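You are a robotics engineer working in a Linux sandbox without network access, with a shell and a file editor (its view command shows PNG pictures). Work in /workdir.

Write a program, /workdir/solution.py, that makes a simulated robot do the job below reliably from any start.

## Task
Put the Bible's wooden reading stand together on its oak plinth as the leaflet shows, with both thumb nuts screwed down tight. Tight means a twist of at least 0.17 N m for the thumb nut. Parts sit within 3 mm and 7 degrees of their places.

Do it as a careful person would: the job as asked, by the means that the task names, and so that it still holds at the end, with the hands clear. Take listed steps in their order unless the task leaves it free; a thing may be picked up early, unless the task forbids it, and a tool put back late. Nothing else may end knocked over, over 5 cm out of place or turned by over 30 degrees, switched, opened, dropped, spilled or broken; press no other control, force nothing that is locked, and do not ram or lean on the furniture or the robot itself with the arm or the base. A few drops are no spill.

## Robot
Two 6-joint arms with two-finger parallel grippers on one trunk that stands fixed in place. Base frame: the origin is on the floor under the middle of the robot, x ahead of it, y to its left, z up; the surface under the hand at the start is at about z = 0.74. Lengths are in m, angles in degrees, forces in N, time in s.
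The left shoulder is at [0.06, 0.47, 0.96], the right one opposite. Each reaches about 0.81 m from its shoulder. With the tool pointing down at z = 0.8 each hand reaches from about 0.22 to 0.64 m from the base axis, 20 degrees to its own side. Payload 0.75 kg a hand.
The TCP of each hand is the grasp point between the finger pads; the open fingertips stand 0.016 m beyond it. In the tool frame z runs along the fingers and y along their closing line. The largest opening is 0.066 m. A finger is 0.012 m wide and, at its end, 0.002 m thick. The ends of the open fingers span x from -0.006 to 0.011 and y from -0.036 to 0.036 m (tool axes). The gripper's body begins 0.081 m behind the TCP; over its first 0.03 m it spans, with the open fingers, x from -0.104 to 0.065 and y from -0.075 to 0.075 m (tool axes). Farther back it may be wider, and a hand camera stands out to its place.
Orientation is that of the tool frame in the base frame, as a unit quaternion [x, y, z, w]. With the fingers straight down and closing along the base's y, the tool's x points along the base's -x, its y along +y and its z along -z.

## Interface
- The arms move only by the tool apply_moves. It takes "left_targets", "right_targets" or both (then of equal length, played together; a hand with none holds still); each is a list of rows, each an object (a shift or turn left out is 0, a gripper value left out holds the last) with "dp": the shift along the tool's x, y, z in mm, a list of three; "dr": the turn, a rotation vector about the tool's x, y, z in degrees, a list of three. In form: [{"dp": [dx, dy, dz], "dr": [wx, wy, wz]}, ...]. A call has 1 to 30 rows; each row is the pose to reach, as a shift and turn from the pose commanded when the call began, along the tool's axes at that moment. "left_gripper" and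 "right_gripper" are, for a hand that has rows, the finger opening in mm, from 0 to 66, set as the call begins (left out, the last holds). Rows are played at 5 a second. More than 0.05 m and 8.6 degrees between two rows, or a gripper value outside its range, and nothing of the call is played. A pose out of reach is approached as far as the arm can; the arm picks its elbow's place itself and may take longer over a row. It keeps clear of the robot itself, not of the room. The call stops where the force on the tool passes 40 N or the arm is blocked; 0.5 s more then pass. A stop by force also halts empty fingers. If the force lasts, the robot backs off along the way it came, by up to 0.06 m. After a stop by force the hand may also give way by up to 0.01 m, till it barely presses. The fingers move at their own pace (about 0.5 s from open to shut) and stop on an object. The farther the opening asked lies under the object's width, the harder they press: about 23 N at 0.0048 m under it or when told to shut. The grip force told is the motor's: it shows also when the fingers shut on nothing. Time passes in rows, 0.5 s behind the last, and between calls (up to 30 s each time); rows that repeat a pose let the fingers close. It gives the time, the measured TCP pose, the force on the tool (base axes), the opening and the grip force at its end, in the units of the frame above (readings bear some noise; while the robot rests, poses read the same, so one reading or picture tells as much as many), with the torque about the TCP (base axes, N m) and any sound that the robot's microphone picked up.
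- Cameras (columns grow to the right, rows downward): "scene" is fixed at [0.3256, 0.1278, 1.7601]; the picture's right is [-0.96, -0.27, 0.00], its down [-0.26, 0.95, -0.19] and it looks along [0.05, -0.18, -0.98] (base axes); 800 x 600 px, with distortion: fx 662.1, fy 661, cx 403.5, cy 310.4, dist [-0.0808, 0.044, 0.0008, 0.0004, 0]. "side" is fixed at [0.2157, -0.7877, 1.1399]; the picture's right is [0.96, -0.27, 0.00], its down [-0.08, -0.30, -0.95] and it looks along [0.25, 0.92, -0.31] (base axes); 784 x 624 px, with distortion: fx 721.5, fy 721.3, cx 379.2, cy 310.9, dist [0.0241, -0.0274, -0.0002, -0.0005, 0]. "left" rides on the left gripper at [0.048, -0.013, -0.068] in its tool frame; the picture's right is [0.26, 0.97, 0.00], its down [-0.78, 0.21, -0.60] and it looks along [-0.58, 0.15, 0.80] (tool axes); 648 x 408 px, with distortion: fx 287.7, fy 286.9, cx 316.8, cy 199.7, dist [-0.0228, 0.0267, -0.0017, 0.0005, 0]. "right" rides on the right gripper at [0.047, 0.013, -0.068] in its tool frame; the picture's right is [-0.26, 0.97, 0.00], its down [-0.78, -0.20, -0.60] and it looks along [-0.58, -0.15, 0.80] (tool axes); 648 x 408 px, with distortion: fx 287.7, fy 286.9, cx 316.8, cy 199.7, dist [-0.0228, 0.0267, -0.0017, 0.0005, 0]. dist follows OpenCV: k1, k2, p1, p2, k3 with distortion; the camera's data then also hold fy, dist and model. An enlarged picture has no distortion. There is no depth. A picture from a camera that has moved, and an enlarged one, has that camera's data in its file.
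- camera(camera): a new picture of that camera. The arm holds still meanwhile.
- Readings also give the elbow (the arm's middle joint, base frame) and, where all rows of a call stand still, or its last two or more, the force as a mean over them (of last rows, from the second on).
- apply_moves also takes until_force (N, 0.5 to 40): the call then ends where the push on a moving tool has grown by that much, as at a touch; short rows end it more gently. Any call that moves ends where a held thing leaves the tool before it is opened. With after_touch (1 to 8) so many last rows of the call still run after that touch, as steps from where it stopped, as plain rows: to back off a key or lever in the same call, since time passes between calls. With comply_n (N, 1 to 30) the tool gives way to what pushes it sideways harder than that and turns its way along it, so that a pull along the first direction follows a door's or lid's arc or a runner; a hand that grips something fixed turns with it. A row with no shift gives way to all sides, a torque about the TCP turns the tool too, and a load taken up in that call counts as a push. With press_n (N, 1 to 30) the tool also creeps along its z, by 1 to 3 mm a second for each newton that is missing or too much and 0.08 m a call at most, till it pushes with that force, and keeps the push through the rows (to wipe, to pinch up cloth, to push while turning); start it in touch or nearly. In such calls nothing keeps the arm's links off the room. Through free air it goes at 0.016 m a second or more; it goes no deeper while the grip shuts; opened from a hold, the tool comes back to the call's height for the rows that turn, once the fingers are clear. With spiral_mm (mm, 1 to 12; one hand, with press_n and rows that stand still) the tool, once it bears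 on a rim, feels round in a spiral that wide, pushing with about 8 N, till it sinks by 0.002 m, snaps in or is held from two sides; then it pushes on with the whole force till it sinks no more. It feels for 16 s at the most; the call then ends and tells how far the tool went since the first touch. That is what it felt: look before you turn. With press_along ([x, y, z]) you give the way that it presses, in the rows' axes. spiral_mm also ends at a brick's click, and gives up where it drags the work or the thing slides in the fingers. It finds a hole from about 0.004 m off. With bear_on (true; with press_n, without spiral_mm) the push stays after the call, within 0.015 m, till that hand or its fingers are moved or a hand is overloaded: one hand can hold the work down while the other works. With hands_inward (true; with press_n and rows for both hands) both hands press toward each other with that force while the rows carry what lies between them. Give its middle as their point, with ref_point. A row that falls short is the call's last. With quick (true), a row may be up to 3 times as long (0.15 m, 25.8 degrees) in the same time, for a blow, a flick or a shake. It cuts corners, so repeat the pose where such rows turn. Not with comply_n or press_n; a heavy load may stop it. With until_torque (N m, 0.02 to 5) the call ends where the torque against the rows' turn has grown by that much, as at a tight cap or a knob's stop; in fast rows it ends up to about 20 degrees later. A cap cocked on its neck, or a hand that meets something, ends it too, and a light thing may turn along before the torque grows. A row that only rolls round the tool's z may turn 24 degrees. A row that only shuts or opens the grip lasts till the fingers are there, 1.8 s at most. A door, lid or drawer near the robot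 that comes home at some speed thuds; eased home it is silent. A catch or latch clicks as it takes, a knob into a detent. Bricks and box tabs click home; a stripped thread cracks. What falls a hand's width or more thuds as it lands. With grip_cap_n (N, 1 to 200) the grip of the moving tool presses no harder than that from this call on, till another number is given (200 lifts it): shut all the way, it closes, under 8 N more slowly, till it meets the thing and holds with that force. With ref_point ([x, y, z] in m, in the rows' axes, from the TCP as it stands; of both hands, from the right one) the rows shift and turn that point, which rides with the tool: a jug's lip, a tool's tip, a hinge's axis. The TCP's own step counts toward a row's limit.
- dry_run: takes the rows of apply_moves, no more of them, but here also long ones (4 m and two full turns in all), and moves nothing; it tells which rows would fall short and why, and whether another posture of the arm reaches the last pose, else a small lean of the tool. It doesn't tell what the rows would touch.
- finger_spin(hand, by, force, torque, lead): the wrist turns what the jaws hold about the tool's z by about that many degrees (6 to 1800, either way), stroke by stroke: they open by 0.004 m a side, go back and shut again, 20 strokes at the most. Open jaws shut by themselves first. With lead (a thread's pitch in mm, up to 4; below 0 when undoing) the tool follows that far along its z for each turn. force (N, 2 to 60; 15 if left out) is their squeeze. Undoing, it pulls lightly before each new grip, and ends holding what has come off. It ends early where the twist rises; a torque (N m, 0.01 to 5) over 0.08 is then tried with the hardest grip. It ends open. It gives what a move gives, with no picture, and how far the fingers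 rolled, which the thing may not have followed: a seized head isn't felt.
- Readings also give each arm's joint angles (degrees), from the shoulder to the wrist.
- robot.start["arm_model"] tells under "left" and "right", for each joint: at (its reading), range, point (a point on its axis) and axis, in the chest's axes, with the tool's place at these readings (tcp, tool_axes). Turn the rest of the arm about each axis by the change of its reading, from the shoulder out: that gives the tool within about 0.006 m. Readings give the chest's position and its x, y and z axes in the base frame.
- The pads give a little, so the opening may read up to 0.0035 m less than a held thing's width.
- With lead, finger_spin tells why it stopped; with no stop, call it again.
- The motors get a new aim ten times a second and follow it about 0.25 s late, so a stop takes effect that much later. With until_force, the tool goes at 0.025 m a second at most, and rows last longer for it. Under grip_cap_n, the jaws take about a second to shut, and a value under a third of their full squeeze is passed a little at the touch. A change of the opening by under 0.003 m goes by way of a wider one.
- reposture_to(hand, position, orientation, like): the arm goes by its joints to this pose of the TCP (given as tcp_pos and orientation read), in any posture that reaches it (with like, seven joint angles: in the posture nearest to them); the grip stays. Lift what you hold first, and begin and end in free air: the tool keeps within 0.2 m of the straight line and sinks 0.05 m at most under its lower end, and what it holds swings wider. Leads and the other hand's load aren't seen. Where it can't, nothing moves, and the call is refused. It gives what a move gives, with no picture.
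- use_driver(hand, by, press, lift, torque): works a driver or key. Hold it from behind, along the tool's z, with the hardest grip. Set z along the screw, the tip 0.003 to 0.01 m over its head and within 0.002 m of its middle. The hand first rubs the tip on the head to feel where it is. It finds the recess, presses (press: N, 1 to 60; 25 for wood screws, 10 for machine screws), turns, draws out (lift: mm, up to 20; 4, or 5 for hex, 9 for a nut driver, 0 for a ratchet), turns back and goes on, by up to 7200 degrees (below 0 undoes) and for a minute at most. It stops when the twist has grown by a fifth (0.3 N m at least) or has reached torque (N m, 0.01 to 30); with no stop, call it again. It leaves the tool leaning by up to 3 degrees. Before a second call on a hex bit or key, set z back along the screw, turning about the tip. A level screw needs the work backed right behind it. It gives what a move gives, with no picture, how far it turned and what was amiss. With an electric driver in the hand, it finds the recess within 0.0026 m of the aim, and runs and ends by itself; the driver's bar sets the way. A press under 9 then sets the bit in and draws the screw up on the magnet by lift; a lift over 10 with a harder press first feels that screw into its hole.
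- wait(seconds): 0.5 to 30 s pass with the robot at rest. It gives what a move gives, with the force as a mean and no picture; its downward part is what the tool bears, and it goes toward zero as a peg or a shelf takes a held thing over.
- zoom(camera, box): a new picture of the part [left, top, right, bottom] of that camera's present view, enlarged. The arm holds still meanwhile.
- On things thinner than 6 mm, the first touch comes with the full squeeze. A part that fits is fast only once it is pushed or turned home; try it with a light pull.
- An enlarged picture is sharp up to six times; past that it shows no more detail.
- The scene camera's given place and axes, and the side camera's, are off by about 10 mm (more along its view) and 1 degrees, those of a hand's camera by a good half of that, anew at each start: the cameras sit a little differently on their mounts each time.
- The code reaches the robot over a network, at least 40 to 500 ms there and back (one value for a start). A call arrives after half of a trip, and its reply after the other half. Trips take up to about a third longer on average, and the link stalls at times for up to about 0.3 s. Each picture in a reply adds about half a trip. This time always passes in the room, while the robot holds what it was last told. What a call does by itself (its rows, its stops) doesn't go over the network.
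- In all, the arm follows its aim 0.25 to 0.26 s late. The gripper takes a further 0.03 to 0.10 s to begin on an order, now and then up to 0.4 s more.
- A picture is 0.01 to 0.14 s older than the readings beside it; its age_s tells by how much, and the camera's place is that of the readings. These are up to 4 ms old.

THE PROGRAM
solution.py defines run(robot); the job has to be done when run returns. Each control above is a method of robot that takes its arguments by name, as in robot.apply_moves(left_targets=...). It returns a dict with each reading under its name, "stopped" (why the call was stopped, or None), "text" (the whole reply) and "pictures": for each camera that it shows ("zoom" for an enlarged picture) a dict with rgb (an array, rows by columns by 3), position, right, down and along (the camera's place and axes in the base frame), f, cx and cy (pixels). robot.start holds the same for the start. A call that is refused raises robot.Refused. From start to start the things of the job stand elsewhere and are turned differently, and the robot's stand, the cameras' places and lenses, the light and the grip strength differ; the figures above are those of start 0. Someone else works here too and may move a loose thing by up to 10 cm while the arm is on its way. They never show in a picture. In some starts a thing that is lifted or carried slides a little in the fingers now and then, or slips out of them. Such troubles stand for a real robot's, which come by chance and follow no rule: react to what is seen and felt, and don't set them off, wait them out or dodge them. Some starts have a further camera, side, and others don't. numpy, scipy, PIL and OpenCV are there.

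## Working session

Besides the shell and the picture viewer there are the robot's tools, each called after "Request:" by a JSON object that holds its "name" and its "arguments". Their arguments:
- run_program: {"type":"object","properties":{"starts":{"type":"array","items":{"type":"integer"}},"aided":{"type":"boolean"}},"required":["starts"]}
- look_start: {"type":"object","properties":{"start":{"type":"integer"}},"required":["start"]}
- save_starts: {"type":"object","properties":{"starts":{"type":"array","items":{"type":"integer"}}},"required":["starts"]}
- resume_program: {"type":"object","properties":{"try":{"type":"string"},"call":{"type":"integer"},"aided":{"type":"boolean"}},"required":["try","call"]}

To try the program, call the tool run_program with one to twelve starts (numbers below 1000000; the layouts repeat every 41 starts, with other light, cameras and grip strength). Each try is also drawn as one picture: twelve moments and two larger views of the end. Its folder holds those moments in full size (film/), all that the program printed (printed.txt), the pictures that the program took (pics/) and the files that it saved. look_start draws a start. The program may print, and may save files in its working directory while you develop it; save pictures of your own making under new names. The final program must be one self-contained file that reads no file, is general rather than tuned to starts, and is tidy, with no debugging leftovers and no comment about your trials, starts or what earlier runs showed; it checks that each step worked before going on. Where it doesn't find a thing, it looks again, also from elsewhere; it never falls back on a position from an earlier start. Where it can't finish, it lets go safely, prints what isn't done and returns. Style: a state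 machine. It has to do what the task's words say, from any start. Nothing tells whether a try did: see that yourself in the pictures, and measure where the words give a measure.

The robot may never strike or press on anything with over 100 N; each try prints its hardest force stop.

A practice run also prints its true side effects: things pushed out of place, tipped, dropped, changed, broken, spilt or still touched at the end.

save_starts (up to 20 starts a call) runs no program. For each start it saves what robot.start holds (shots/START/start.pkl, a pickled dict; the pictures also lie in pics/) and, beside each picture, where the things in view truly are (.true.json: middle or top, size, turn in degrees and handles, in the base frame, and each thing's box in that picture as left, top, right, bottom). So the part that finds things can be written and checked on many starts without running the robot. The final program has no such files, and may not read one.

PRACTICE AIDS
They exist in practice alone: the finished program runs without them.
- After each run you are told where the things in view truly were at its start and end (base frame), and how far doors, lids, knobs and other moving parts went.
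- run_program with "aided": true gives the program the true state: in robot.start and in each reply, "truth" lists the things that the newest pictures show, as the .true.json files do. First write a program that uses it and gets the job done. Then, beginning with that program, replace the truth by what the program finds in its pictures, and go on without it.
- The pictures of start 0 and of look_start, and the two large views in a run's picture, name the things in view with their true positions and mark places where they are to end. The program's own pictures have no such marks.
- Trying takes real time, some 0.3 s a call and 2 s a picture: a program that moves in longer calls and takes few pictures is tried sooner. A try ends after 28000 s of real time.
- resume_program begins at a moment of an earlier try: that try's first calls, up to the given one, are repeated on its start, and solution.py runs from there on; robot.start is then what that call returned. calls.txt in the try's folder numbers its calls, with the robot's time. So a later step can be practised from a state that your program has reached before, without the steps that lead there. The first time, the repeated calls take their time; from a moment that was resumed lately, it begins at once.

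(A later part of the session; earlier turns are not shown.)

```bash
cd /workdir; cat src/f_world.py src/g_find.py
```

```text
# ------------------------------------------------------------------- world

ON_TABLE = ((3, 3, 0), (0, 0, 1.5))
IN_SEAT = ((1.5, 1.5, 0.5), (1, 1, 1))
IN_HAND = ((2.5, 0.5, 2.5), (1, 3.5, 1))
LEANING = ((3, 3, 1.5), (2, 2, 2))
ASKEW = ((4, 4, 4), (4, 4, 4))


class Thing:
    """A thing on the table, or carried by a hand or by another thing."""

    def __init__(self, kind, pose):
        self.kind, self.shape = kind, kind.shape
        self.carrier, self.local, self.freedom = None, pose, ON_TABLE
        self.support, self.seen, self.colour = 0.0, 0.0, 0.0
        self.proved = False

    @property
    def pose(self):
        return self.local if self.carrier is None else self.carrier.pose @ self.local

    @property
    def held(self):
        return isinstance(self.carrier, Arm)

    @property
    def shown(self):
        """Whether the last look bore it out."""
        return self.seen > 6 and self.support > 0.45 and self.colour > 0.3

    def put(self, pose):
        self.local = pose if self.carrier is None else inverse(self.carrier.pose) @ pose

    def attach(self, carrier, freedom):
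        """From now on it moves with the carrier, and is that unsure (mm, degrees) along the carrier's axes."""
        pose = self.pose
        self.carrier, self.freedom = carrier, freedom
        self.put(pose)

    def slack(self, widen=1):
        millimetres, degrees = np.array(self.freedom) * widen
        if self.carrier is None:
            return Slack(self.pose[:3, 3], millimetres, degrees)
        pivot = carry(self.carrier.pose, (0, 0, 0.008)) if self.held else self.pose[:3, 3]
        return Slack(pivot, millimetres, degrees, self.carrier.pose[:3, :3])

    def points(self, spacing=2 * MM):
        return carry(self.pose, self.shape.skin(spacing))


class World:
    """The arms and the things, kept in step with what the cameras show."""

    def __init__(self, robot):
        self.robot = robot
        self.arms = self.left, self.right = Arm(robot, "left"), Arm(robot, "right")
        self.things, self.decoys, self.clutter = [], [], Clutter()
        self.scene, self.scene_error, self.scene_known = None, np.eye(4), False

    def other(self, arm):
        return self.left if arm is self.right else self.right

    def all(self, kind):
        return [thing for thing in self.things if thing.kind is kind]

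    def missing(self, kind):
        return max(0, NEEDED[kind] - len(self.all(kind)))

    def add(self, kind, pose):
        self.things.append(Thing(kind, pose))
        return self.things[-1]

    def forget(self, thing):
        self.things = [each for each in self.things if thing not in (each, each.carrier)]

    def load(self, arm):
        return next((thing for thing in self.things if thing.carrier is arm), None)

    def riders(self, holder):
        return [thing for thing in self.things if thing.carrier is holder]

    def scene_view(self):
        picture = self.robot.camera(camera="scene")["pictures"]["scene"]
        self.scene = View(picture, self.scene_error @ camera_pose(picture))
        self.scene.mat = self.scene.mat_tone()
        return self.scene

    def close_view(self, point, half):
        """An enlarged picture of the scene camera round a point, if that is in its field."""
        size, middle = self.scene.size, self.scene.project(point)
        if not self.scene.inside(middle):
            return None
        halves = size / size.min() * half * self.scene.focal[0] / length(point - self.scene.pose[:3, 3])
        halves = np.clip(halves, size / 12, size / 2)
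        middle = np.clip(middle, halves, size - halves)
        box = [int(value) for value in (*(middle - halves), *(middle + halves))]
        picture = self.robot.zoom(camera="scene", box=box)["pictures"]["zoom"]
        return View(picture, self.scene_error @ camera_pose(picture), mat=self.scene.mat)

    def hand_view(self, arm):
        picture = arm.picture()
        return View(picture, arm.pose @ arm.mount, mat=arm.mat)

    def relief(self, things):
        """The height of these things over the table, cell by cell."""
        heights = np.zeros(MAP_SIZE, np.float32)
        for points in (thing.points() for thing in things):
            np.maximum.at(heights, cells(points), points[:, 2] - TABLE)
        return heights

    def hiding(self, arm=None, slacks=None):
        """The parts of both arms that may hide things from a hand's camera or from the scene camera."""
        bodies = []
        for each in self.arms:
            chain = slacks[each] if slacks else ()
            bodies += each.bodies(chain, 1.2 * MM)[:1] if each is arm else each.bodies(chain)
        return bodies

    def calibrate(self, arm):
        """Finds the hand camera's place on its mount from the outlines of the fingers."""
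        pictures = []
        for opening in (0.02, WIDE):
            arm.grip(opening)
            pictures.append((arm.picture(), finger_shape(arm.opening)))
        arm.mat = View(pictures[-1][0]).mat_tone()
        mount = nominal_mount(arm.side)
        for start in [ORIGIN] + [sign * 1.5 * axis for axis in np.eye(3) for sign in (1, -1)]:
            slack = Slack(mount[:3, 3], np.array([4.5, 3.5, 6.5]), 0.5)
            slack.value[:3] = start
            sights = [(View(picture, mount, [slack]), [Body(shape, np.eye(4))]) for picture, shape in pictures]
            fit(sights, 60)
            if min(bodies[0].support for _, bodies in sights) > 0.7:
                arm.mount = sights[0][0].pose
                return True
        return False

    def calibrate_scene(self, anchors):
        """Finds the scene camera's height and lean from things that are known to lie on the table."""
        views = [self.close_view(thing.pose[:3, 3], 0.16) for thing in anchors]
        error = Slack(self.scene.pose[:3, 3], np.array([8, 8, 14]), np.array([0.8, 0.8, 0.1]))
        slacks = {thing: [Slack(thing.pose[:3, 3], np.array([20, 20, 0]), np.array([0, 0, 2]))]
                  for thing in self.things if thing.carrier is None}
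        bodies = {thing: Body(thing.shape, thing.pose, slacks[thing.carrier or thing]) for thing in self.things}
        for view in views:
            view.slacks = [error]
        fit([(view, list(bodies.values()) + self.hiding()) for view in views], 12)
        self.scene_known = all(bodies[thing].support > 0.5 for thing in anchors)
        if self.scene_known:
            self.scene_error = error.motion() @ self.scene_error
            self.scene.guess = error.motion() @ self.scene.guess
            for thing in slacks:
                thing.put(bodies[thing].pose)

    def look(self, arm, target=None, above=False, radius=24):
        """Corrects the hand and all that its camera shows; tells whether the target was borne out.

        With above, the scene camera's picture of the target is taken in too; with no arm, that camera alone.
        """
        views = [self.hand_view(arm)] if arm else []
        if (above and self.scene_known) or not arm:
            views += filter(None, [self.close_view(target.pose[:3, 3], 0.17)])
        views = views or [self.scene_view()]
        needed = [thing for thing in (target, arm and self.load(arm)) if thing]
        for widen in (1, 3):
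            slacks, bodies = self.match(arm, views, radius * widen ** 0.7, dict.fromkeys(needed, widen))
            if all(thing.shown or thing.seen < 6 for thing in needed):
                break
        shown = [thing for thing in bodies if thing.shown]
        if arm and sum(thing.seen for thing in shown if thing.carrier is not arm) > 25:
            for each in self.arms:
                if each is arm or self.load(each) in shown:
                    each.learn(slacks[each][0])
        for thing in shown:
            guess = bodies[thing].guess
            thing.local = rigid(thing.local @ inverse(guess) @ slacks[thing][0].motion() @ guess)
        self.view = views[0]
        return target is None or target.shown

    def match(self, arm, views, radius, widened):
        """Fits all things that are near to the views, and once more without those that do not fit."""
        eye = views[0].pose[:3, 3]
        near = [thing for thing in self.things if any(
            view.inside(view.project(thing.points(10 * MM)), -10).any() for view in views)]
        doubted = [thing for thing in near if thing not in widened
                   and np.linalg.norm(thing.points(10 * MM) - eye, axis=1).min() > 0.16 + 1.3 * (eye[2] - TABLE)]
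        for thing in self.things:
            thing.support = thing.seen = thing.colour = 0.0
        for _ in range(2):
            slacks = {None: [], **{each: [each.slack()] for each in self.arms}}
            for thing in sorted(self.things, key=lambda thing: isinstance(thing.carrier, Thing)):
                slacks[thing] = [thing.slack(widened.get(thing, 1))] + slacks[thing.carrier]
            bodies = {thing: Body(thing.shape, thing.pose, slacks[thing], thing not in doubted) for thing in near}
            views[0].slacks = slacks[arm]
            sights = [(view, list(bodies.values()) + self.hiding(arm if view is views[0] else None, slacks))
                      for view in views]
            fit(sights, int(radius))
            measured = [thing for thing in near if thing not in doubted]
            for thing in measured:
                body = bodies[thing]
                thing.support, thing.seen = body.support, body.seen
                thing.colour = max(view.colour_match(body, [b for b in shown if b is not body]) for view, shown in sights)
            wrong = [thing for thing in measured if thing.seen > 12 and not thing.shown and thing not in widened]
            if not wrong:
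                break
            doubted += wrong
        return slacks, bodies


# ---------------------------------------------------------- finding things

WORK_MIDDLE, WORK_HALVES = np.array([0.46, -0.08]), np.array([0.28, 0.5])


def sightings(view, known, shape, rest, load):
    """Poses at which the picture, laid flat on the table, shows the shape's outline in its colour."""
    skin = carry(rest, shape.skin())
    size = np.linalg.norm(skin[:, :2], axis=1).max()
    step = np.clip(size / 12, 1.2 * MM, 3 * MM)
    border, ring = int(size / step) + 5, int(round(6 * MM / step))
    counts = (WORK_HALVES / step).astype(int) + border
    xs, ys = np.meshgrid(*(m + step * np.arange(-n, n + 1) for m, n in zip(WORK_MIDDLE, counts)), indexing="ij")
    ground = np.stack([xs, ys, np.full_like(xs, TABLE + 0.6 * skin[:, 2].max())], -1)
    alike = [body for body in known if body.shape.material in (shape.material, BLACK)]
    credit = np.select([view.covered(alike, 1) | (view.materials == BLACK), view.shows(shape.material),
                        np.isin(view.materials, [each.material for each in load]), view.covered(known)],
                       [0.3, 1.0, 0.55, 0.15], 0.0)
    flat = view.read(credit, ground, 0.3).astype(np.float32)
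    best, yaws = np.zeros_like(flat), np.zeros_like(flat)
    round_about = 0.1 if np.ptp(skin[:, :2], axis=0).min() > 1.9 * size else 2 * np.pi if shape is SIDE else np.pi
    for yaw in np.arange(0, round_about, 4 * DEG if size > 0.04 else 10 * DEG):
        outline = np.zeros((2 * border + 1,) * 2, np.uint8)
        outline[tuple((carry(spin(EZ, yaw), skin)[:, :2] / step).round().astype(int).T + border)] = 1
        outline = cv2.morphologyEx(outline, cv2.MORPH_CLOSE, np.ones((3, 3), np.uint8))
        around = grown(outline, ring) - outline
        score = cv2.filter2D(flat, -1, (outline / outline.sum() - around / around.sum()).astype(np.float32))
        yaws[score > best], best = yaw, np.maximum(score, best)
    best, found = best[border:-border, border:-border], []
    xs, ys, yaws = (grid[border:-border, border:-border] for grid in (xs, ys, yaws))
    while best.max() > 0.33 and len(found) < 6:
        k = np.unravel_index(best.argmax(), best.shape)
        found.append((float(best[k]), flat_pose(xs[k], ys[k], TABLE, yaws[k])))
        offsets = carry(inverse(found[-1][1]), np.stack([xs, ys, xs], -1))[..., :2]
        best[np.all(np.abs(offsets) < np.abs(skin[:, :2]).max(0) + 4 * MM, axis=-1)] = 0
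    return found


def come_to_rest(shape, flat, heights, eye):
    """The pose in which a shape that seems from eye to lie flat on the table lies on a relief."""
    skin, pose = shape.skin(5 * MM), flat
    middle = carry(flat, skin.mean(0))
    slopes = np.array(list(itertools.product(np.linspace(-0.7, 0.7, 71), repeat=2)))
    for _ in range(2):
        points = carry(flat, skin)
        needed = TABLE + heights[cells(carry(pose, skin))] - points[:, 2]
        lifts = (needed - slopes @ (points - middle)[:, :2].T).max(1)
        best = np.argmin(lifts + 2 * MM * np.abs(slopes).sum(1))
        rise = max(0.0, lifts[best]) * (eye - middle) / (eye - middle)[2]
        pose = shift(*rise) @ spin(np.cross(np.r_[slopes[best], 0], EZ), 1, middle) @ flat
    return pose


def has_bore(view, pose):
    """Whether a nut at this pose shows a dark hole, which a cap or a lid does not."""
    top = carry(pose, (0, 0, 7.5 * MM)) + 7.5 * MM * EZ
    angles = np.arange(12) * np.pi / 6
    out = np.stack([np.cos(angles), np.sin(angles), 0 * angles], -1) * MM
    light = tones(view.rgb)[..., 2]
    hole, face = (view.read(light, top + radius * out, 0) for radius in (1.8, 6))
    return np.median(face) - np.percentile(hole, 20) > 0.2


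def footing(kind, pose):
    """How unsure the pose of a part is that lies like this."""
    level = any(rest[2, :3] @ pose[2, :3] > np.cos(1.5 * DEG) for rest in kind.rests)
    return ON_TABLE if level else LEANING


class Finder:
    """Looks for things in a view, and adds those that its edges and colours bear out to the world."""

    def __init__(self, world, view, arm=None):
        self.world, self.view, self.arm = world, view, arm

    def known(self):
        return [Body(thing.shape, thing.pose, measured=False) for thing in self.world.things] + self.world.hiding(self.arm)

    def nearer(self, point, shape):
        half = 0.07 if np.ptp(shape.skin(), axis=0).max() < 0.1 else 0.16
        return self.view if self.arm else self.world.close_view(point, half) or self.view

    def rate(self, view, shape, pose, freedom, seats=()):
        """Fits a shape to the view, with what its seats seem to hold; gives a mark and the pose."""
        slack, others, view = Slack(pose[:3, 3], *np.array(freedom)), self.known(), copy.copy(view)
        if not (self.arm or self.world.scene_known):
            view.guess, view.slacks = view.pose, [Slack(ORIGIN, 12 * EZ, 0)]
        seated = [Body(each, pose @ seat, [slack]) for each, seat in seats]
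        bodies = [Body(shape, pose, [slack])] + [body for body in seated if view.colour_match(body, others) > 0.25]
        radius = 12 * MM * view.focal[0] / length(pose[:3, 3] - view.pose[:3, 3])
        fit([(view, bodies + others)], int(np.clip(radius, 10, 40)))
        support = sum(body.seen * body.support for body in bodies) / (sum(body.seen for body in bodies) + 4)
        colour = view.colour_match(bodies[0], bodies[1:] + others)
        filled = sum(body.support > 0.4 for body in bodies[1:])
        if colour < 0.4 or (seats and not filled) or (shape is NUT and not has_bore(view, bodies[0].pose)):
            return 0.0, pose
        return support + 0.04 * filled, bodies[0].pose

    def find(self, kind, seats=()):
        """The poses at which the view shows things of a kind that are not known yet, the likeliest first."""
        options = [(score, flat, rest) for rest in kind.rests
                   for score, flat in sightings(self.view, self.known(), kind.shape, rest, [each for each, _ in seats])]
        ways = {plinth_kind: turns(EZ, 2), block_kind: turns(EZ, 2), peg_kind: turns(EZ, 2),
                cradle_kind: turns(EZ, 4)[:2]}.get(kind, [np.eye(4)])
        tried = [thing.pose for thing in self.world.decoys if thing.kind is kind]
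        for _, flat, _ in sorted(options, key=lambda option: 0.5 * length(option[1][:2, 3] - WORK_MIDDLE) - option[0]):
            if any(length((flat - each)[:2, 3]) < 20 * MM for each in tried):
                continue
            tried.append(flat)
            view = self.nearer(flat[:3, 3], kind.shape)
            near = [each @ way @ rest for _, each, rest in options if apart(flat, each)[0] < 20 * MM for way in ways]
            if kind is nut_kind:
                near = [flat @ rest for rest in kind.rests[:2]] + [pose for pose in near if abs(pose[2, 2]) < 0.5]
            guesses = [pose for each in near for pose in self.lies(kind, each)]
            mark, pose = max((self.rate(view, kind.shape, guess, 2 * np.array(footing(kind, guess)), seats)
                              for guess in guesses), key=lambda rated: rated[0])
            if mark > 0.56:
                yield pose

    def lies(self, kind, flat):
        """The ways in which a part may lie: on the table, or on the things that it overlaps."""
        poses = [flat]
        heights = cv2.erode(self.world.relief([thing for thing in self.world.things if not thing.held]), np.ones((2, 2)))
        for cap in (0.021, 0.033, 0.2) if kind not in HOLDERS else ():
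            pose = come_to_rest(kind.shape, flat, np.where(heights > cap, 0.018, heights), self.view.pose[:3, 3])
            if all(apart(pose, other)[0] > 2 * MM for other in poses):
                poses.append(pose)
        return poses

    def fill(self, holder):
        """Adds the missing parts that stand in the seats of a holder."""
        world, view = self.world, self.nearer(holder.pose[:3, 3] + 0.03 * EZ, RAIL)
        for kind, seat in holder.kind.seats:
            taken = any(apart(thing.pose, holder.pose @ seat)[0] < 15 * MM for thing in world.all(kind))
            if world.missing(kind) and not taken:
                mark, pose = self.rate(view, kind.shape, holder.pose @ seat, ((2.5, 2.5, 0), (0, 0, 1)))
                if mark > (0.55 if holder.kind is plinth_kind else 0.4):
                    world.add(kind, pose).attach(holder, IN_SEAT)

    def take_stock(self):
        """Finds all that is still missing, as far as this view shows it."""
        world = self.world
        for kind in HOLDERS:
            if not world.all(kind):
                seats = [(each.shape, seat) for each, seat in kind.seats if kind is not plinth_kind]
                for pose in itertools.islice(self.find(kind, seats), 1):
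                    world.add(kind, pose)
        for holder in (holder for kind in HOLDERS[::-1] for holder in world.all(kind)):
            if any(world.missing(kind) for kind, _ in holder.kind.seats):
                self.fill(holder)
        for kind in NEEDED:
            if kind not in HOLDERS:
                for pose in itertools.islice(self.find(kind), world.missing(kind)):
                    world.add(kind, pose).freedom = footing(kind, pose)

    def follow(self, holder):
        """Finds a holder that has been moved, with all that it carries; tells whether it did."""
        world, things = self.world, self.world.things
        seats = [(rider.shape, rider.local) for rider in world.riders(holder)]
        world.forget(holder)
        pose = next((pose for pose in self.find(holder.kind, seats) if apart(pose, holder.pose)[0] < 0.16), None)
        world.things = things
        if pose is not None:
            holder.put(pose)
        return pose is not None

    def prove(self, nut):
        """Tells whether a thing shows to be a nut from close by, and finds out which face is up."""
        things = self.world.things
        self.world.forget(nut)
        poses = [nut.pose, nut.pose @ nut_kind.rests[1]]
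        (mark, _), (other_mark, other) = (self.rate(self.view, NUT, pose, ON_TABLE) for pose in poses)
        self.world.things = things
        if other_mark > mark + 0.03:
            nut.put(other)
        return max(mark, other_mark) > 0.4


# ------------------------------------------------------------- free space

CELL = 2 * MM
MAP_CORNER, MAP_SIZE = np.array([0.08, -0.9]), np.array([440, 840])
CELL_PLACES = np.stack(np.meshgrid(*(corner + CELL * np.arange(count) for corner, count in zip(MAP_CORNER, MAP_SIZE)),
                                   indexing="ij"), -1)


def cells(points):
    return tuple(np.clip(np.round((points[..., :2] - MAP_CORNER) / CELL).astype(int), 0, MAP_SIZE - 1).T)


def footprint(points, margin):
    mask = np.zeros(MAP_SIZE, np.uint8)
    mask[cells(points)] = 1
    return grown(mask, int(margin / CELL)) > 0


def distances(area):
    return CELL * cv2.distanceTransform((~area).astype(np.uint8), cv2.DIST_L2, 3)


class Clutter:
    """Everything on the table that is not part of the job, as what is left where no view shows the mat."""

    LEVELS = np.arange(0.002, 0.25, 0.01)

    def __init__(self):
        self.filled = np.ones((len(self.LEVELS), *(MAP_SIZE // 2)), bool)
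        self.floor, self.heights = np.zeros(MAP_SIZE, bool), np.zeros(MAP_SIZE, np.float32)

    def carve(self, view, things, hiding):
        eye = view.pose[:3, 3]
        known = view.covered([Body(thing.shape, thing.pose) for thing in things], 3)
        free = ((view.materials == MAT) | known) & ~view.covered(hiding, 2)
        free = cv2.erode(cv2.medianBlur(free.astype(np.uint8), 5), np.ones((2, 2), np.uint8)) > 0
        places = CELL_PLACES[::2, ::2]
        for filled, level in zip(self.filled, self.LEVELS):
            points = np.c_[places[filled], np.full(filled.sum(), TABLE + level)]
            steep = eye[2] - points[:, 2] > 0.45 * np.linalg.norm(points[:, :2] - eye[:2], axis=1)
            filled[filled] = ~(view.read(free, points, False) & steep)
        blocked = cv2.morphologyEx(self.filled[0].astype(np.uint8), cv2.MORPH_OPEN, np.ones((3, 3), np.uint8))
        heights = np.minimum(0.01 * (1 + np.cumprod(self.filled, axis=0).sum(0)),
                             0.1 + 2 * CELL * cv2.distanceTransform(blocked, cv2.DIST_L2, 3)) * blocked
        heights[:int(np.median(np.argmin(blocked, axis=0)[blocked.min(0) == 0])) + 4] = 0
        self.floor = np.kron(blocked == 0, np.ones((2, 2), bool))
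        self.heights = np.kron(heights, np.ones((2, 2))).astype(np.float32)
```

```bash
cd /workdir; cat src/h_plan.py
```

```text
# ---------------------------------------------------------------- planning

FINE, NEAR, ROOMY = 3 * MM, 8 * MM, 20 * MM
STAND_FRONT, STAND_TOP = 0.17, 0.835  # the robot's own stand
# One way to have a part in a hand; the tool's pose in the part's frame is way @ grasp.pose.
Hold = namedtuple("Hold", "cost arm grasp way")
# A hold, and what follows it: the goal's pose for the part, or the part's pose in the air and the next hold.
Plan = namedtuple("Plan", "cost hold pose taker")


def hand_points(opening):
    return np.vstack([finger_shape(opening).skin(6 * MM), PALM.skin(12 * MM)])


class Room:
    """The height of all that a hand has to keep clear of, with three widths of margin."""

    def __init__(self, world, without=(), hands=()):
        things = [thing for thing in world.things if thing not in without and (thing.carrier in hands or not thing.held)]
        self.heights = np.maximum(world.clutter.heights, world.relief(things))
        self.heights[CELL_PLACES[..., 0] < STAND_FRONT] = STAND_TOP - TABLE
        self.floor = world.clutter.floor
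        for points in (carry(arm.pose, hand_points(arm.opening)) for arm in hands):
            np.maximum.at(self.heights, cells(points), points[:, 2] - TABLE)
        self.tops = {margin: TABLE + grown(self.heights, round(margin / CELL)) for margin in (FINE, NEAR, ROOMY)}

    def gap(self, points, margin):
        return float(np.min(points[:, 2] - self.tops[margin][cells(points)]))

    def clearance(self):
        """How far each cell of the table is from the nearest thing or edge."""
        return distances(~self.floor | (self.heights > 0))

    def roomy(self, pose, points):
        return self.gap(carry(pose, points), ROOMY) > ROOMY

    def crowding(self, pose, opening):
        """A cost for how near an open hand comes to things on its way in to a pose; infinite where it touches."""
        fingers, palm = finger_shape(opening).skin(6 * MM), PALM.skin(12 * MM)
        for back in (0, 0.02, 0.05):
            there = backed(pose, back)
            if self.gap(carry(there, fingers), FINE) < 1.2 * MM or self.gap(carry(there, palm), NEAR) < NEAR:
                return np.inf
        return float(np.clip(1 - self.gap(carry(pose, palm), ROOMY) / ROOMY, 0, 1.5))


def strain(arm, *poses, least=7 * MM):
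    """A cost for how near these poses take an arm to the ends of its joints; infinite beyond them."""
    cost = 0.0
    for pose in poses:
        joints, spare = arm.reach(pose)
        slacks = np.minimum(joints - LOWEST, HIGHEST - joints) * (1, 2.5, 1, 1, 1, 1)
        slack = min(slacks.min(), joints[4] - 8 * DEG)
        if spare < least or slack < 7 * DEG:
            return np.inf
        cost = max(cost, max(0, 35 * MM - spare) / (15 * MM) + max(0, 25 * DEG - slack) / (20 * DEG))
    return cost


def holds(arm, room, kind, pose, grasps=None, facing=None, least=7 * MM):
    """The ways in which an arm can have a part at a pose, the best first.

    Facing is what its camera should see, and least how much of its length it has to have to spare.
    """
    grasps = kind.grasps if grasps is None else grasps
    tools = pose @ np.array(kind.alike)[:, None] @ np.array([grasp.pose for grasp in grasps])
    wrists = tools[..., :3, 3] - HAND * tools[..., :3, 2]
    near = np.linalg.norm(wrists - arm.shoulder, axis=-1) < UPPER_ARM + FOREARM + 0.02
    found = []
    for i, k in np.argwhere(near & (tools[..., 2, 2] < -0.4) & (np.abs(tools[..., 2, 1]) < 0.6)):
        tool, grasp = tools[i, k], grasps[k]
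        cost = strain(arm, tool, raised(tool, kind.entry + 0.025), backed(tool, 0.06), least=least)
        if cost < np.inf:
            cost += room.crowding(tool, grasp.opening) + grasp.cost + 3 * abs(tool[2, 1]) + 1 + tool[2, 2]
        if facing is not None:
            cost += 0.6 * (1 + tool[:3, 0] @ (facing - tool[:3, 3]) / max(0.08, length(facing - tool[:3, 3])))
        if cost < np.inf:
            found.append(Hold(cost, arm, grasp, kind.alike[i]))
    return sorted(found, key=lambda hold: hold.cost)


def first_holds(world, part):
    """The hold that a part is in, or those in which it can be taken; cramped ones where there are no others."""
    if part.held:
        return [Hold(0.0, part.carrier, part.carrier.grasp.moved_to(inverse(part.local)), np.eye(4))]
    world.clutter.heights[footprint(part.points(), 10 * MM)] = 0
    room = Room(world, without=[part])
    for grasps in (part.kind.grasps, part.kind.cramped_grasps):
        found = [hold for arm in world.arms for hold in holds(arm, room, part.kind, part.pose, grasps)]
        if found:
            break
    return sorted(found, key=lambda hold: hold.cost)


def hands_clear(giver, taker):
    """Whether two holds on one part leave both hands room, also as they open and draw back."""
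    relative = inverse(giver.way @ giver.grasp.pose) @ taker.way @ taker.grasp.pose
    if relative[2, 2] > np.cos(35 * DEG) or length(carry(relative, -0.09 * EZ) + 0.09 * EZ) < 0.1:
        return False
    if PALM.distance(carry(relative, PALM.skin(12 * MM))) < 14 * MM:
        return False
    for first, second, placing in ((giver, taker, relative), (taker, giver, inverse(relative))):
        shut = finger_shape(first.grasp.width)
        for opening, back in ((second.grasp.width, 0), (second.grasp.opening, 0), (second.grasp.opening, 0.02)):
            points = carry(backed(placing, back), finger_shape(opening).skin(6 * MM))
            if shut.distance(points) < 4 * MM or PALM.distance(points) < 12 * MM:
                return False
    return True


def meeting(room, kind, giver, taker):
    """A cost and a pose for a part in the air at which both hands can have it."""
    tools = {hold.arm.side: hold.way @ hold.grasp.pose for hold in (giver, taker)}
    leftward = unit(tools[-1][:3, 2] - tools[1][:3, 2])
    up = -tools[1][:3, 2] - tools[-1][:3, 2]
    up = unit(up) if length(up) > 0.1 else across(leftward)[0]
    local = frame(np.array([np.cross(leftward, up), leftward, up]).T, (tools[1][:3, 3] + tools[-1][:3, 3]) / 2)
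    points = np.vstack([kind.shape.skin(8 * MM)] + [carry(tool, hand_points(WIDE)) for tool in tools.values()])
    options = itertools.product((0, 25, -25, 50, -50, 80, -80, 120, -120, 180), (0, 20, -20), (0, 20, -20),
                                (0.4, 0.34, 0.28), (0.88, 0.93, 0.98, 1.03))
    rated = sorted((abs(pitch) / 50 + (abs(yaw) + abs(bank)) / 40 + 6 * (0.4 - x) + 6 * (z - 0.88), pitch, yaw, bank, x, z)
                   for pitch, yaw, bank, x, z in options)
    best = np.inf, None
    for cost, pitch, yaw, bank, x, z in rated[:400]:
        if cost >= best[0]:
            break
        pose = frame(about_z(yaw * DEG) @ about_y(-pitch * DEG) @ turn(EX * bank * DEG), (x, 0, z)) @ inverse(local)
        for hold in (giver, taker):
            tool = pose @ tools[hold.arm.side]
            cost += strain(hold.arm, tool, backed(tool, 0.1)) if cost < best[0] else 0
        if cost < best[0] and room.roomy(pose, points):
            best = cost, pose
    return best


class Router:
    """Plans how a part gets from one of several holds to its goal, through the other hand where need be."""

    def __init__(self, world, thing, goal):
        self.world, self.kind, self.goal = world, thing.kind, goal
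        self.room = Room(world, without=[thing])
        self.facing = world.all(plinth_kind)[0].pose[:3, 3]

    def endings(self, arm, grasps):
        """For each grasp, the best hold with which the arm can put the part at the goal."""
        if self.kind is nut_kind:
            grasps = [grasp for grasp in grasps if grasp.pose[2, 2] < -np.cos(10 * DEG)]
        found = holds(arm, self.room, self.kind, self.goal, grasps, self.facing, 22 * MM) if grasps else []
        return {hold.grasp: hold for hold in reversed(found)}

    def direct(self, starts):
        plans = []
        for arm in self.world.arms:
            ends = self.endings(arm, list(dict.fromkeys(hold.grasp for hold in starts if hold.arm is arm)))
            plans += [Plan(hold.cost + ends[hold.grasp].cost, hold, ends[hold.grasp].way, None)
                      for hold in starts if hold.arm is arm and hold.grasp in ends]
        return min(plans, key=lambda plan: plan.cost, default=None)

    def passing(self, starts, takers, budget=6000):
        """The cheapest way from one of the starts to one of the takers, whose cost is that of all that follows."""
        starts = list({(hold.arm, hold.grasp): hold for hold in reversed(starts)}.values())
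        pairs = sorted(((start, taker) for start in starts for taker in takers if taker.arm is not start.arm),
                       key=lambda pair: pair[0].cost + pair[1].cost)
        best = Plan(np.inf, None, None, None)
        for start, taker in pairs[:budget]:
            if start.cost + taker.cost + 1 >= best.cost:
                break
            giver = start._replace(way=np.eye(4))
            for way in self.kind.alike[::max(1, len(self.kind.alike) // 16) | 1]:
                if hands_clear(giver, taker._replace(way=way)):
                    cost, pose = meeting(self.room, self.kind, giver, taker._replace(way=way))
                    if start.cost + taker.cost + cost < best.cost:
                        best = Plan(start.cost + taker.cost + cost, start, pose, taker._replace(way=way))
                    if cost < 1:
                        break
        return best if best.hold else None

    def plan(self, starts, passes=2):
        direct = self.direct(starts)
        if not passes or (direct and direct.cost < starts[0].cost + 6):
            return direct
        ends = sorted((hold for arm in self.world.arms for hold in self.endings(arm, self.kind.grasps).values()),
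                      key=lambda hold: hold.cost)
        single = self.passing(starts, ends)
        if direct and (not single or direct.cost < single.cost + 3):
            return direct
        if single or passes < 2:
            return single
        middles = [Hold(grasp.cost, arm, grasp, np.eye(4)) for arm in self.world.arms
                   for grasp in sorted(self.kind.grasps, key=lambda grasp: grasp.cost)[::3]]
        onward = (self.passing([middle], ends, 12) for middle in middles)
        return self.passing(starts, [plan.hold._replace(cost=plan.cost) for plan in onward if plan])


def resting_place(world, thing, starts, keep_free):
    """A plan and a free place on the table to lay a part down at; at worst it is set down as it is."""
    rest = max(thing.kind.rests, key=lambda rest: rest[2, :3] @ thing.pose[2, :3])
    as_it_is = frame(thing.pose[:3, :3], EZ * (thing.pose[2, 3] - thing.points()[:, 2].min()))
    plan, spot = free_spot(world, thing, rest, starts, keep_free)
    return (plan, spot) if plan or not thing.held else free_spot(world, thing, as_it_is, starts, keep_free)


def free_spot(world, thing, rest, starts, keep_free):
    """A plan and a place, handy for the right arm, at which a part can rest in this way."""
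    room = Room(world, without=[thing])
    clearance = np.minimum(room.clearance(), distances(keep_free) + 12 * MM) * ~keep_free
    places = CELL_PLACES[90:280:8, 60:560:8].reshape(-1, 2)
    options = []
    for arm in {hold.arm for hold in starts}:
        ranges = [np.linalg.norm(places - each.shoulder[:2], axis=1) for each in (world.right, arm)]
        costs = (40 * np.maximum(ranges[0] - 0.5, 0) + 40 * np.maximum(0.33 - ranges[0], 0)
                 + 20 * np.maximum(ranges[1] - 0.54, 0) + 2 * np.linalg.norm(places - thing.pose[:2, 3], axis=1))
        for yaw in np.arange(0, 180, 30) * DEG if thing.kind is not nut_kind else [0]:
            outline = carry(spin(EZ, yaw) @ rest, thing.shape.skin(12 * MM))[:, None, :2]
            spare = clearance[cells(places + outline)].min(1)
            marks = np.where(spare > 10 * MM, costs + 150 * np.maximum(0.028 - spare, 0), np.inf)
            options += [(marks[k], arm, flat_pose(*places[k], TABLE, yaw) @ rest)
                        for k in np.argsort(marks)[:24:3] if marks[k] < np.inf]
    plain = [grasp for grasp in thing.kind.grasps if grasp.cost < 0.8 and thing.kind is not side_kind]
    best = np.inf, None, None
    for cost, arm, pose in sorted(options, key=lambda option: option[0]):
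        if cost >= best[0] - starts[0].cost:
            break
        cost += min((hold.cost for hold in holds(world.right, room, thing.kind, pose, plain)), default=6) if plain else 0
        mine = [hold for hold in starts if hold.arm is arm]
        ends = holds(arm, room, thing.kind, pose, list(dict.fromkeys(hold.grasp for hold in mine))[:12])
        ends = {hold.grasp: hold for hold in reversed(ends)}
        for hold in mine:
            if hold.grasp in ends and cost + hold.cost + ends[hold.grasp].cost < best[0]:
                total = cost + hold.cost + ends[hold.grasp].cost
                best = total, Plan(total, hold, ends[hold.grasp].way, None), pose
    return best[1:]


def stretch(arm, plinth):
    """How far out an arm has to work, fingers down, on a plinth at this pose."""
    spots = [(x, y, 0) for x, y in STUDS] + [(x, y + dy, 0) for x, y in SLOTS for dy in (0, 45)]
    return np.linalg.norm(carry(plinth, np.array(spots) * MM)[:, :2] - arm.shoulder[:2], axis=1).max()


def way_of_plinth(world):
    """A hold and the poses by which to slide the plinth into the right arm's reach, and the floor that takes."""
    arm, plinth = world.right, world.all(plinth_kind)[0]
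    loose = [thing for thing in world.things if thing.carrier in (None, plinth) and thing.kind in NEEDED]
    room = Room(world, without=loose)
    clearance = room.clearance()
    outline = plinth.points(10 * MM)
    outline = outline[outline[:, 2] < TABLE + 2 * MM]
    at_start = clearance[cells(outline)].min()

    def swept(corners):
        return np.vstack([np.linspace(a, b, 2 + int(length(b - a) / 0.008)) for a, b in zip(corners, corners[1:])])

    def passable(steps):
        gone = np.linalg.norm(steps, axis=1)
        return np.all(clearance[cells(outline + steps[:, None])].min(0) > np.minimum(0.02, at_start + 0.2 * gone) - 3 * MM)

    moves = [np.array([x, y, 0]) for x in np.arange(-0.28, 0.05, 0.01) for y in np.arange(-0.32, 0.1, 0.01)]
    moves = [move for move in moves if clearance[cells(outline + move)].min() > 0.017]
    costs = [100 * max(0, stretch(arm, shift(*move) @ plinth.pose) - 0.535) + 3 * length(move)
             + 30 * max(0, 0.035 - clearance[cells(outline + move)].min()) for move in moves]
    starts = holds(arm, room, plinth_kind, plinth.pose)
    for k in np.argsort(costs)[:300]:
        for via in (moves[k] / 2, moves[k] * (0.7, 0.2, 0), moves[k] * EX, moves[k] * EY):
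            steps = swept([ORIGIN, via, moves[k]])
            if not passable(steps):
                continue
            poses = [shift(*move) @ plinth.pose for move in (via, moves[k])]
            for hold in starts:
                tools = [shift(*step) @ plinth.pose @ hold.grasp.pose for step in steps[::4]]
                if strain(arm, *tools) + sum(room.crowding(tool, hold.grasp.opening) for tool in tools) < np.inf:
                    floor = footprint((outline + steps[:, None]).reshape(-1, 3), 0.02)
                    return hold, poses, floor | footprint(outline + moves[k], 0.035)
    return None
```

```bash
cd /workdir; cat src/i_moves.py
```

```text
# ------------------------------------------------------------------- moves

class Trouble(Exception):
    """A step did not come out as it should."""


class Hands:
    """The moves of the job, each guided by the hand's camera and checked."""

    def __init__(self, world):
        self.world = world

    def gripped(self, arm):
        """Whether the fingers have shut on something of the width that their grasp is meant for."""
        return -5 * MM < arm.opening - arm.grasp.width < 3.5 * MM

    def expect(self, arm, stopped=None):
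        load = self.world.load(arm)
        if load and arm.opening < 3 * MM:
            raise Trouble(f"the {load.kind.name} has left the {arm.name} hand")
        if stopped:
            raise Trouble(f"the {arm.name} arm was {stopped}")

    def move(self, arm, pose, pace=0.5, **options):
        self.expect(arm, arm.move(pose, pace, **options))

    def see(self, arm, thing, above=False):
        if not self.world.look(arm, thing, above):
            raise Trouble(f"the {arm.name} camera does not show the {thing.kind.name} where it should be")

    def travel(self, arm, target, opening=None, stay_up=False):
        """Goes to a pose: up till there is room, across, and down."""
        world, load = self.world, self.world.load(arm)
        room = Room(world, hands=[world.other(arm)])
        points = hand_points(max(arm.opening, opening or 0))
        if load:
            points = np.vstack([points, carry(load.local, load.shape.skin(8 * MM))])

        def above(pose):
            heights = [raised(pose, height) for height in np.arange(0, 0.3, 0.01)]
            return next((each for each in heights if room.roomy(each, points)), pose)

        rise, end = above(arm.pose), above(target)
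        first, last = arm.joints_for(rise), arm.joints_for(end)
        count = 2 + int(np.abs(last - first)[:5].max() / (1.5 * DEG) + abs(last - first)[5] / (8 * DEG))
        crossing, up = np.linspace(first, last, count), np.array([0, -1, 0, 0, 1, 0]) * DEG
        lifts = np.array([next((lift for lift in range(30) if room.gap(carry(arm.pose_at(joints + lift * up), points), ROOMY)
                                > 0.8 * ROOMY), 30) for joints in crossing])
        offsets = np.abs(np.subtract.outer(np.arange(count), np.arange(count)))
        lifts = (lifts - np.maximum(offsets - 3, 0)).max(1)
        if apart(arm.pose, arm.pose_at(first + lifts[0] * up))[0] > 5 * MM:
            self.expect(arm, arm.follow(arm.straight(rise) + [first + lifts[0] * up], 0.6))
        self.expect(arm, arm.follow(crossing + np.outer(lifts, up), 0.8 if load else 1.0, opening=opening))
        if apart(arm.pose, target)[0] > 8 * MM and not stay_up:
            self.move(arm, target, 0.6)

    def retire(self, arm):
        """Takes an empty hand out of the way and out of sight; one with a load only rises clear."""
        if self.world.load(arm):
            self.travel(arm, arm.pose, stay_up=True)
        elif apart(arm.pose, arm.rest)[0] > 0.03:
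            self.travel(arm, arm.rest)

    def home_in(self, arm, pose, tolerance, tries=3):
        """Repeats the aim at a pose till the soft joints have come that near to it."""
        for _ in range(tries):
            if length(arm.pose[:3, 3] - pose[:3, 3]) < tolerance:
                break
            self.expect(arm, arm.play([arm.joints_for(pose)] * 2))

    def approach(self, thing, hold, distance=0.06):
        """Brings the open hand in front of a hold on a thing, and looks at it."""
        self.travel(hold.arm, backed(thing.pose @ hold.way @ hold.grasp.pose, distance), hold.grasp.opening)
        self.see(hold.arm, thing)

    def close_on(self, thing, hold):
        """Goes in to a hold on a thing and shuts the hand; gives the thing's pose in the hand."""
        arm, tool = hold.arm, hold.way @ hold.grasp.pose
        self.move(arm, backed(thing.pose @ tool, 0.022), 0.4)
        self.see(arm, thing)
        self.move(arm, backed(thing.pose @ tool, 0.008), 0.4)
        for back in (0.004, 0.001):
            self.expect(arm, arm.play([arm.joints_for(backed(thing.pose @ tool, back))] * 2))
        self.home_in(arm, thing.pose @ tool, 1.8 * MM, 2)
        if apart(arm.pose, thing.pose @ tool)[0] > 5 * MM:
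            raise Trouble(f"the {arm.name} hand does not get to the {thing.kind.name}")
        arm.grasp = hold.grasp
        arm.grip(0)
        if not self.gripped(arm):
            raise Trouble(f"the {arm.name} hand has not got the {thing.kind.name}")
        off = inverse(thing.pose @ tool) @ arm.pose
        return inverse(hold.grasp.pose @ frame(turn(turn_vector(off[:3, :3]) * EY), off[:3, 3] * (1, 0, 1)))

    def let_go(self, arm, back=0.05):
        arm.grip(arm.grasp.opening)
        arm.grasp = None
        self.move(arm, backed(arm.pose, back), 0.3)

    def pick(self, thing, hold):
        local = self.close_on(thing, hold)
        thing.carrier, thing.local, thing.freedom = hold.arm, local, IN_HAND
        self.move(hold.arm, raised(hold.arm.pose, thing.kind.entry + 0.015), 0.2)
        self.see(hold.arm, thing)

    def hand_over(self, thing, pose, taker):
        giver = thing.carrier
        self.travel(giver, pose @ inverse(thing.local))
        self.see(giver, thing)
        self.approach(thing, taker, 0.08)
        local = self.close_on(thing, taker)
        thing.carrier, thing.local = taker.arm, local
        self.let_go(giver, 0.09)
        taker.arm.grip(0)
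        self.expect(taker.arm)
        self.retire(giver)
        self.see(taker.arm, thing)

    def lower(self, thing, goal, heights, learn=0.0):
        """Leads a held part through these heights over its goal; tells at what height it ended."""
        arm = thing.carrier
        path = [arm.joints_for(raised(goal, height) @ inverse(thing.local)) for height in heights]
        self.expect(arm, arm.play(path + path[-1:], learn))
        return thing.pose[2, 3] - goal[2, 3]

    def lay_down(self, thing, goal):
        arm = thing.carrier
        self.travel(arm, raised(goal, 0.02) @ inverse(thing.local))
        self.see(arm, thing)
        self.lower(thing, goal, (0.012, 0.008), 0.6)
        self.lower(thing, goal, (0.005, 0.002, -0.001))
        flat = flat_pose(*thing.pose[:2, 3], goal[2, 3], heading((thing.pose @ inverse(goal))[:3, 0]))
        thing.carrier, thing.local, thing.freedom = None, flat @ frame(goal[:3, :3]), ON_TABLE
        self.let_go(arm)
        self.see(arm, thing)

    def insert(self, thing, plinth, seat):
        """Puts a held part down into its seat on the plinth, and tries anew where it does not go in."""
        arm, entry = thing.carrier, thing.kind.entry
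        self.travel(arm, raised(plinth.pose @ seat, entry + 0.02) @ inverse(thing.local))
        self.see(arm, plinth, thing.kind.seen_from_above)
        for aside in np.array([(0, 0), (0, 0), (1.2, 0), (-0.6, 1), (-0.6, -1)]) * MM:
            self.move(arm, raised(plinth.pose @ seat, entry + 0.009) @ inverse(thing.local), 0.3)
            self.see(arm, plinth, thing.kind.seen_from_above)
            goal = shift(*aside) @ plinth.pose @ seat
            for height in (6, 4.5, 3, 2.5, 2, 2):
                self.lower(thing, goal, [entry + height * MM], 0.6)
                if height <= 3 and length(thing.pose[:2, 3] - goal[:2, 3]) < 0.7 * MM:
                    break
            if self.sink(thing, goal):
                self.see(arm, plinth)
                if misfit(thing, plinth.pose @ seat) < 1.6:
                    return
            self.move(arm, raised(arm.pose, goal[2, 3] + entry + 0.009 - thing.pose[2, 3]), 0.25)
        raise Trouble(f"the {thing.kind.name} does not go into its place")

    def sink(self, thing, goal):
        """Lowers a part from just over its seat, feeling for the way in where it lands on the rim."""
        entry = thing.kind.entry
        inside = max(0.4 * entry, 2.2 * MM)
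        for top in np.arange(entry + 2 * MM, 0, -7 * MM):
            bottom = max(top - 7 * MM, -2.5 * MM)
            height = self.lower(thing, goal, np.linspace(top, bottom, 4)[1:])
            if height > max(bottom + 3 * MM, inside) and thing.kind is not nut_kind:
                self.lower(thing, goal, [height - MM])
                thing.carrier.feel_in(7, 3.5)
                self.expect(thing.carrier)
                return thing.pose[2, 3] - goal[2, 3] < inside
        return self.lower(thing, goal, (-3 * MM, -4 * MM)) < inside

    def slide(self, plinth, hold, poses):
        """Pinches the plinth's end and draws it over the table through these poses."""
        arm, tool = hold.arm, hold.way @ hold.grasp.pose
        self.approach(plinth, hold)
        self.close_on(plinth, hold)
        height = arm.pose[2, 3]
        for pose in poses:
            target = pose @ tool
            target[2, 3] = height
            start, count = arm.pose, 1 + int(apart(arm.pose, target)[0] / 0.05)
            for k in range(count):
                before = arm.pose
                self.move(arm, between(start, target, (k + 1) / count), 0.25)
                plinth.put(shift(*(arm.pose - before)[:2, 3]) @ plinth.pose)
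                self.see(arm, plinth, above=True)
        self.let_go(arm)
        self.see(arm, plinth, above=True)

    def screw(self, arm, nut, seat):
        """Turns a nut that sits on its stud down stroke by stroke; gives the twist that it ends with."""
        grasp, plinth = nut_kind.grasps[0], nut.carrier
        start, end = 165 * DEG * arm.side, -165 * DEG * arm.side
        highest, twist = nut.local[2, 3], 0.0
        for stroke in range(16):
            self.expect(arm, arm.roll(start))
            if stroke % 2 == 0:
                self.see(arm, nut)
                if stroke == 4 and nut.local[2, 3] > max(highest - 1.2 * MM, seat[2, 3] + 3 * MM):
                    raise Trouble("the thumb nut does not take on its thread")
            height = max(0.0, nut.local[2, 3] - seat[2, 3])
            centred = frame(DOWN, (plinth.pose @ raised(seat, height) @ grasp.pose)[:3, 3])
            joints = np.r_[arm.joints_for(centred)[:5], start]
            for _ in range(3):
                if apart(arm.pose, arm.pose_at(joints))[0] > 1.5 * MM:
                    self.expect(arm, arm.play([joints] * 2))
            arm.grasp = grasp
            arm.grip(0)
            if not self.gripped(arm):
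                raise Trouble("the fingers do not find the thumb nut")
            if arm.roll(end, 0.9 * MM, (23 if height > 4 * MM else 12) * DEG, until_torque=0.16):
                twist = max(twist, self.tighten(arm, end))
            nut.local = raised(nut.local, -min(0.9 * MM, height))
            arm.grip(0.036)
            if twist > TIGHT:
                break
        self.let_go(arm, 0.03)
        return twist

    def tighten(self, arm, end):
        """Turns on in small steps till the twist is ample or the pads slip; gives the most that it reached."""
        readings, peak = [0.0], 0.0
        while peak < AMPLE and len(readings) < 26 and abs(arm.joints[5]) < abs(end) + 8 * DEG:
            arm.roll(arm.command[5] - arm.side * (3 if readings[-1] < 0.05 else 1.2) * DEG)
            readings.append(arm.twist)
            peak = max(peak, np.mean(readings[-2:]))
        return peak - WRIST_FRICTION


# Twists in N m: what the job asks with a margin, the reading to stop at, and the wrist's own share in it.
TIGHT, AMPLE, WRIST_FRICTION = 0.21, 0.37, 0.06


def misfit(thing, goal):
    """How far a part is from its goal, with 1 for 3 mm or 5 degrees."""
    off, middle = inverse(goal) @ thing.pose, thing.shape.skin().mean(0)
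    axis = {nut_kind: EZ, peg_kind: EZ, rail_kind: EX}.get(thing.kind)
    if axis is None:
        angle = min(apart(way, off)[1] for way in thing.kind.alike)
    else:
        cosine = axis @ off[:3, :3] @ axis
        angle = np.arccos(np.clip(abs(cosine) if thing.kind is rail_kind else cosine, -1, 1))
    return max(length(carry(off, middle) - middle) / (3 * MM), angle / (5 * DEG))
```

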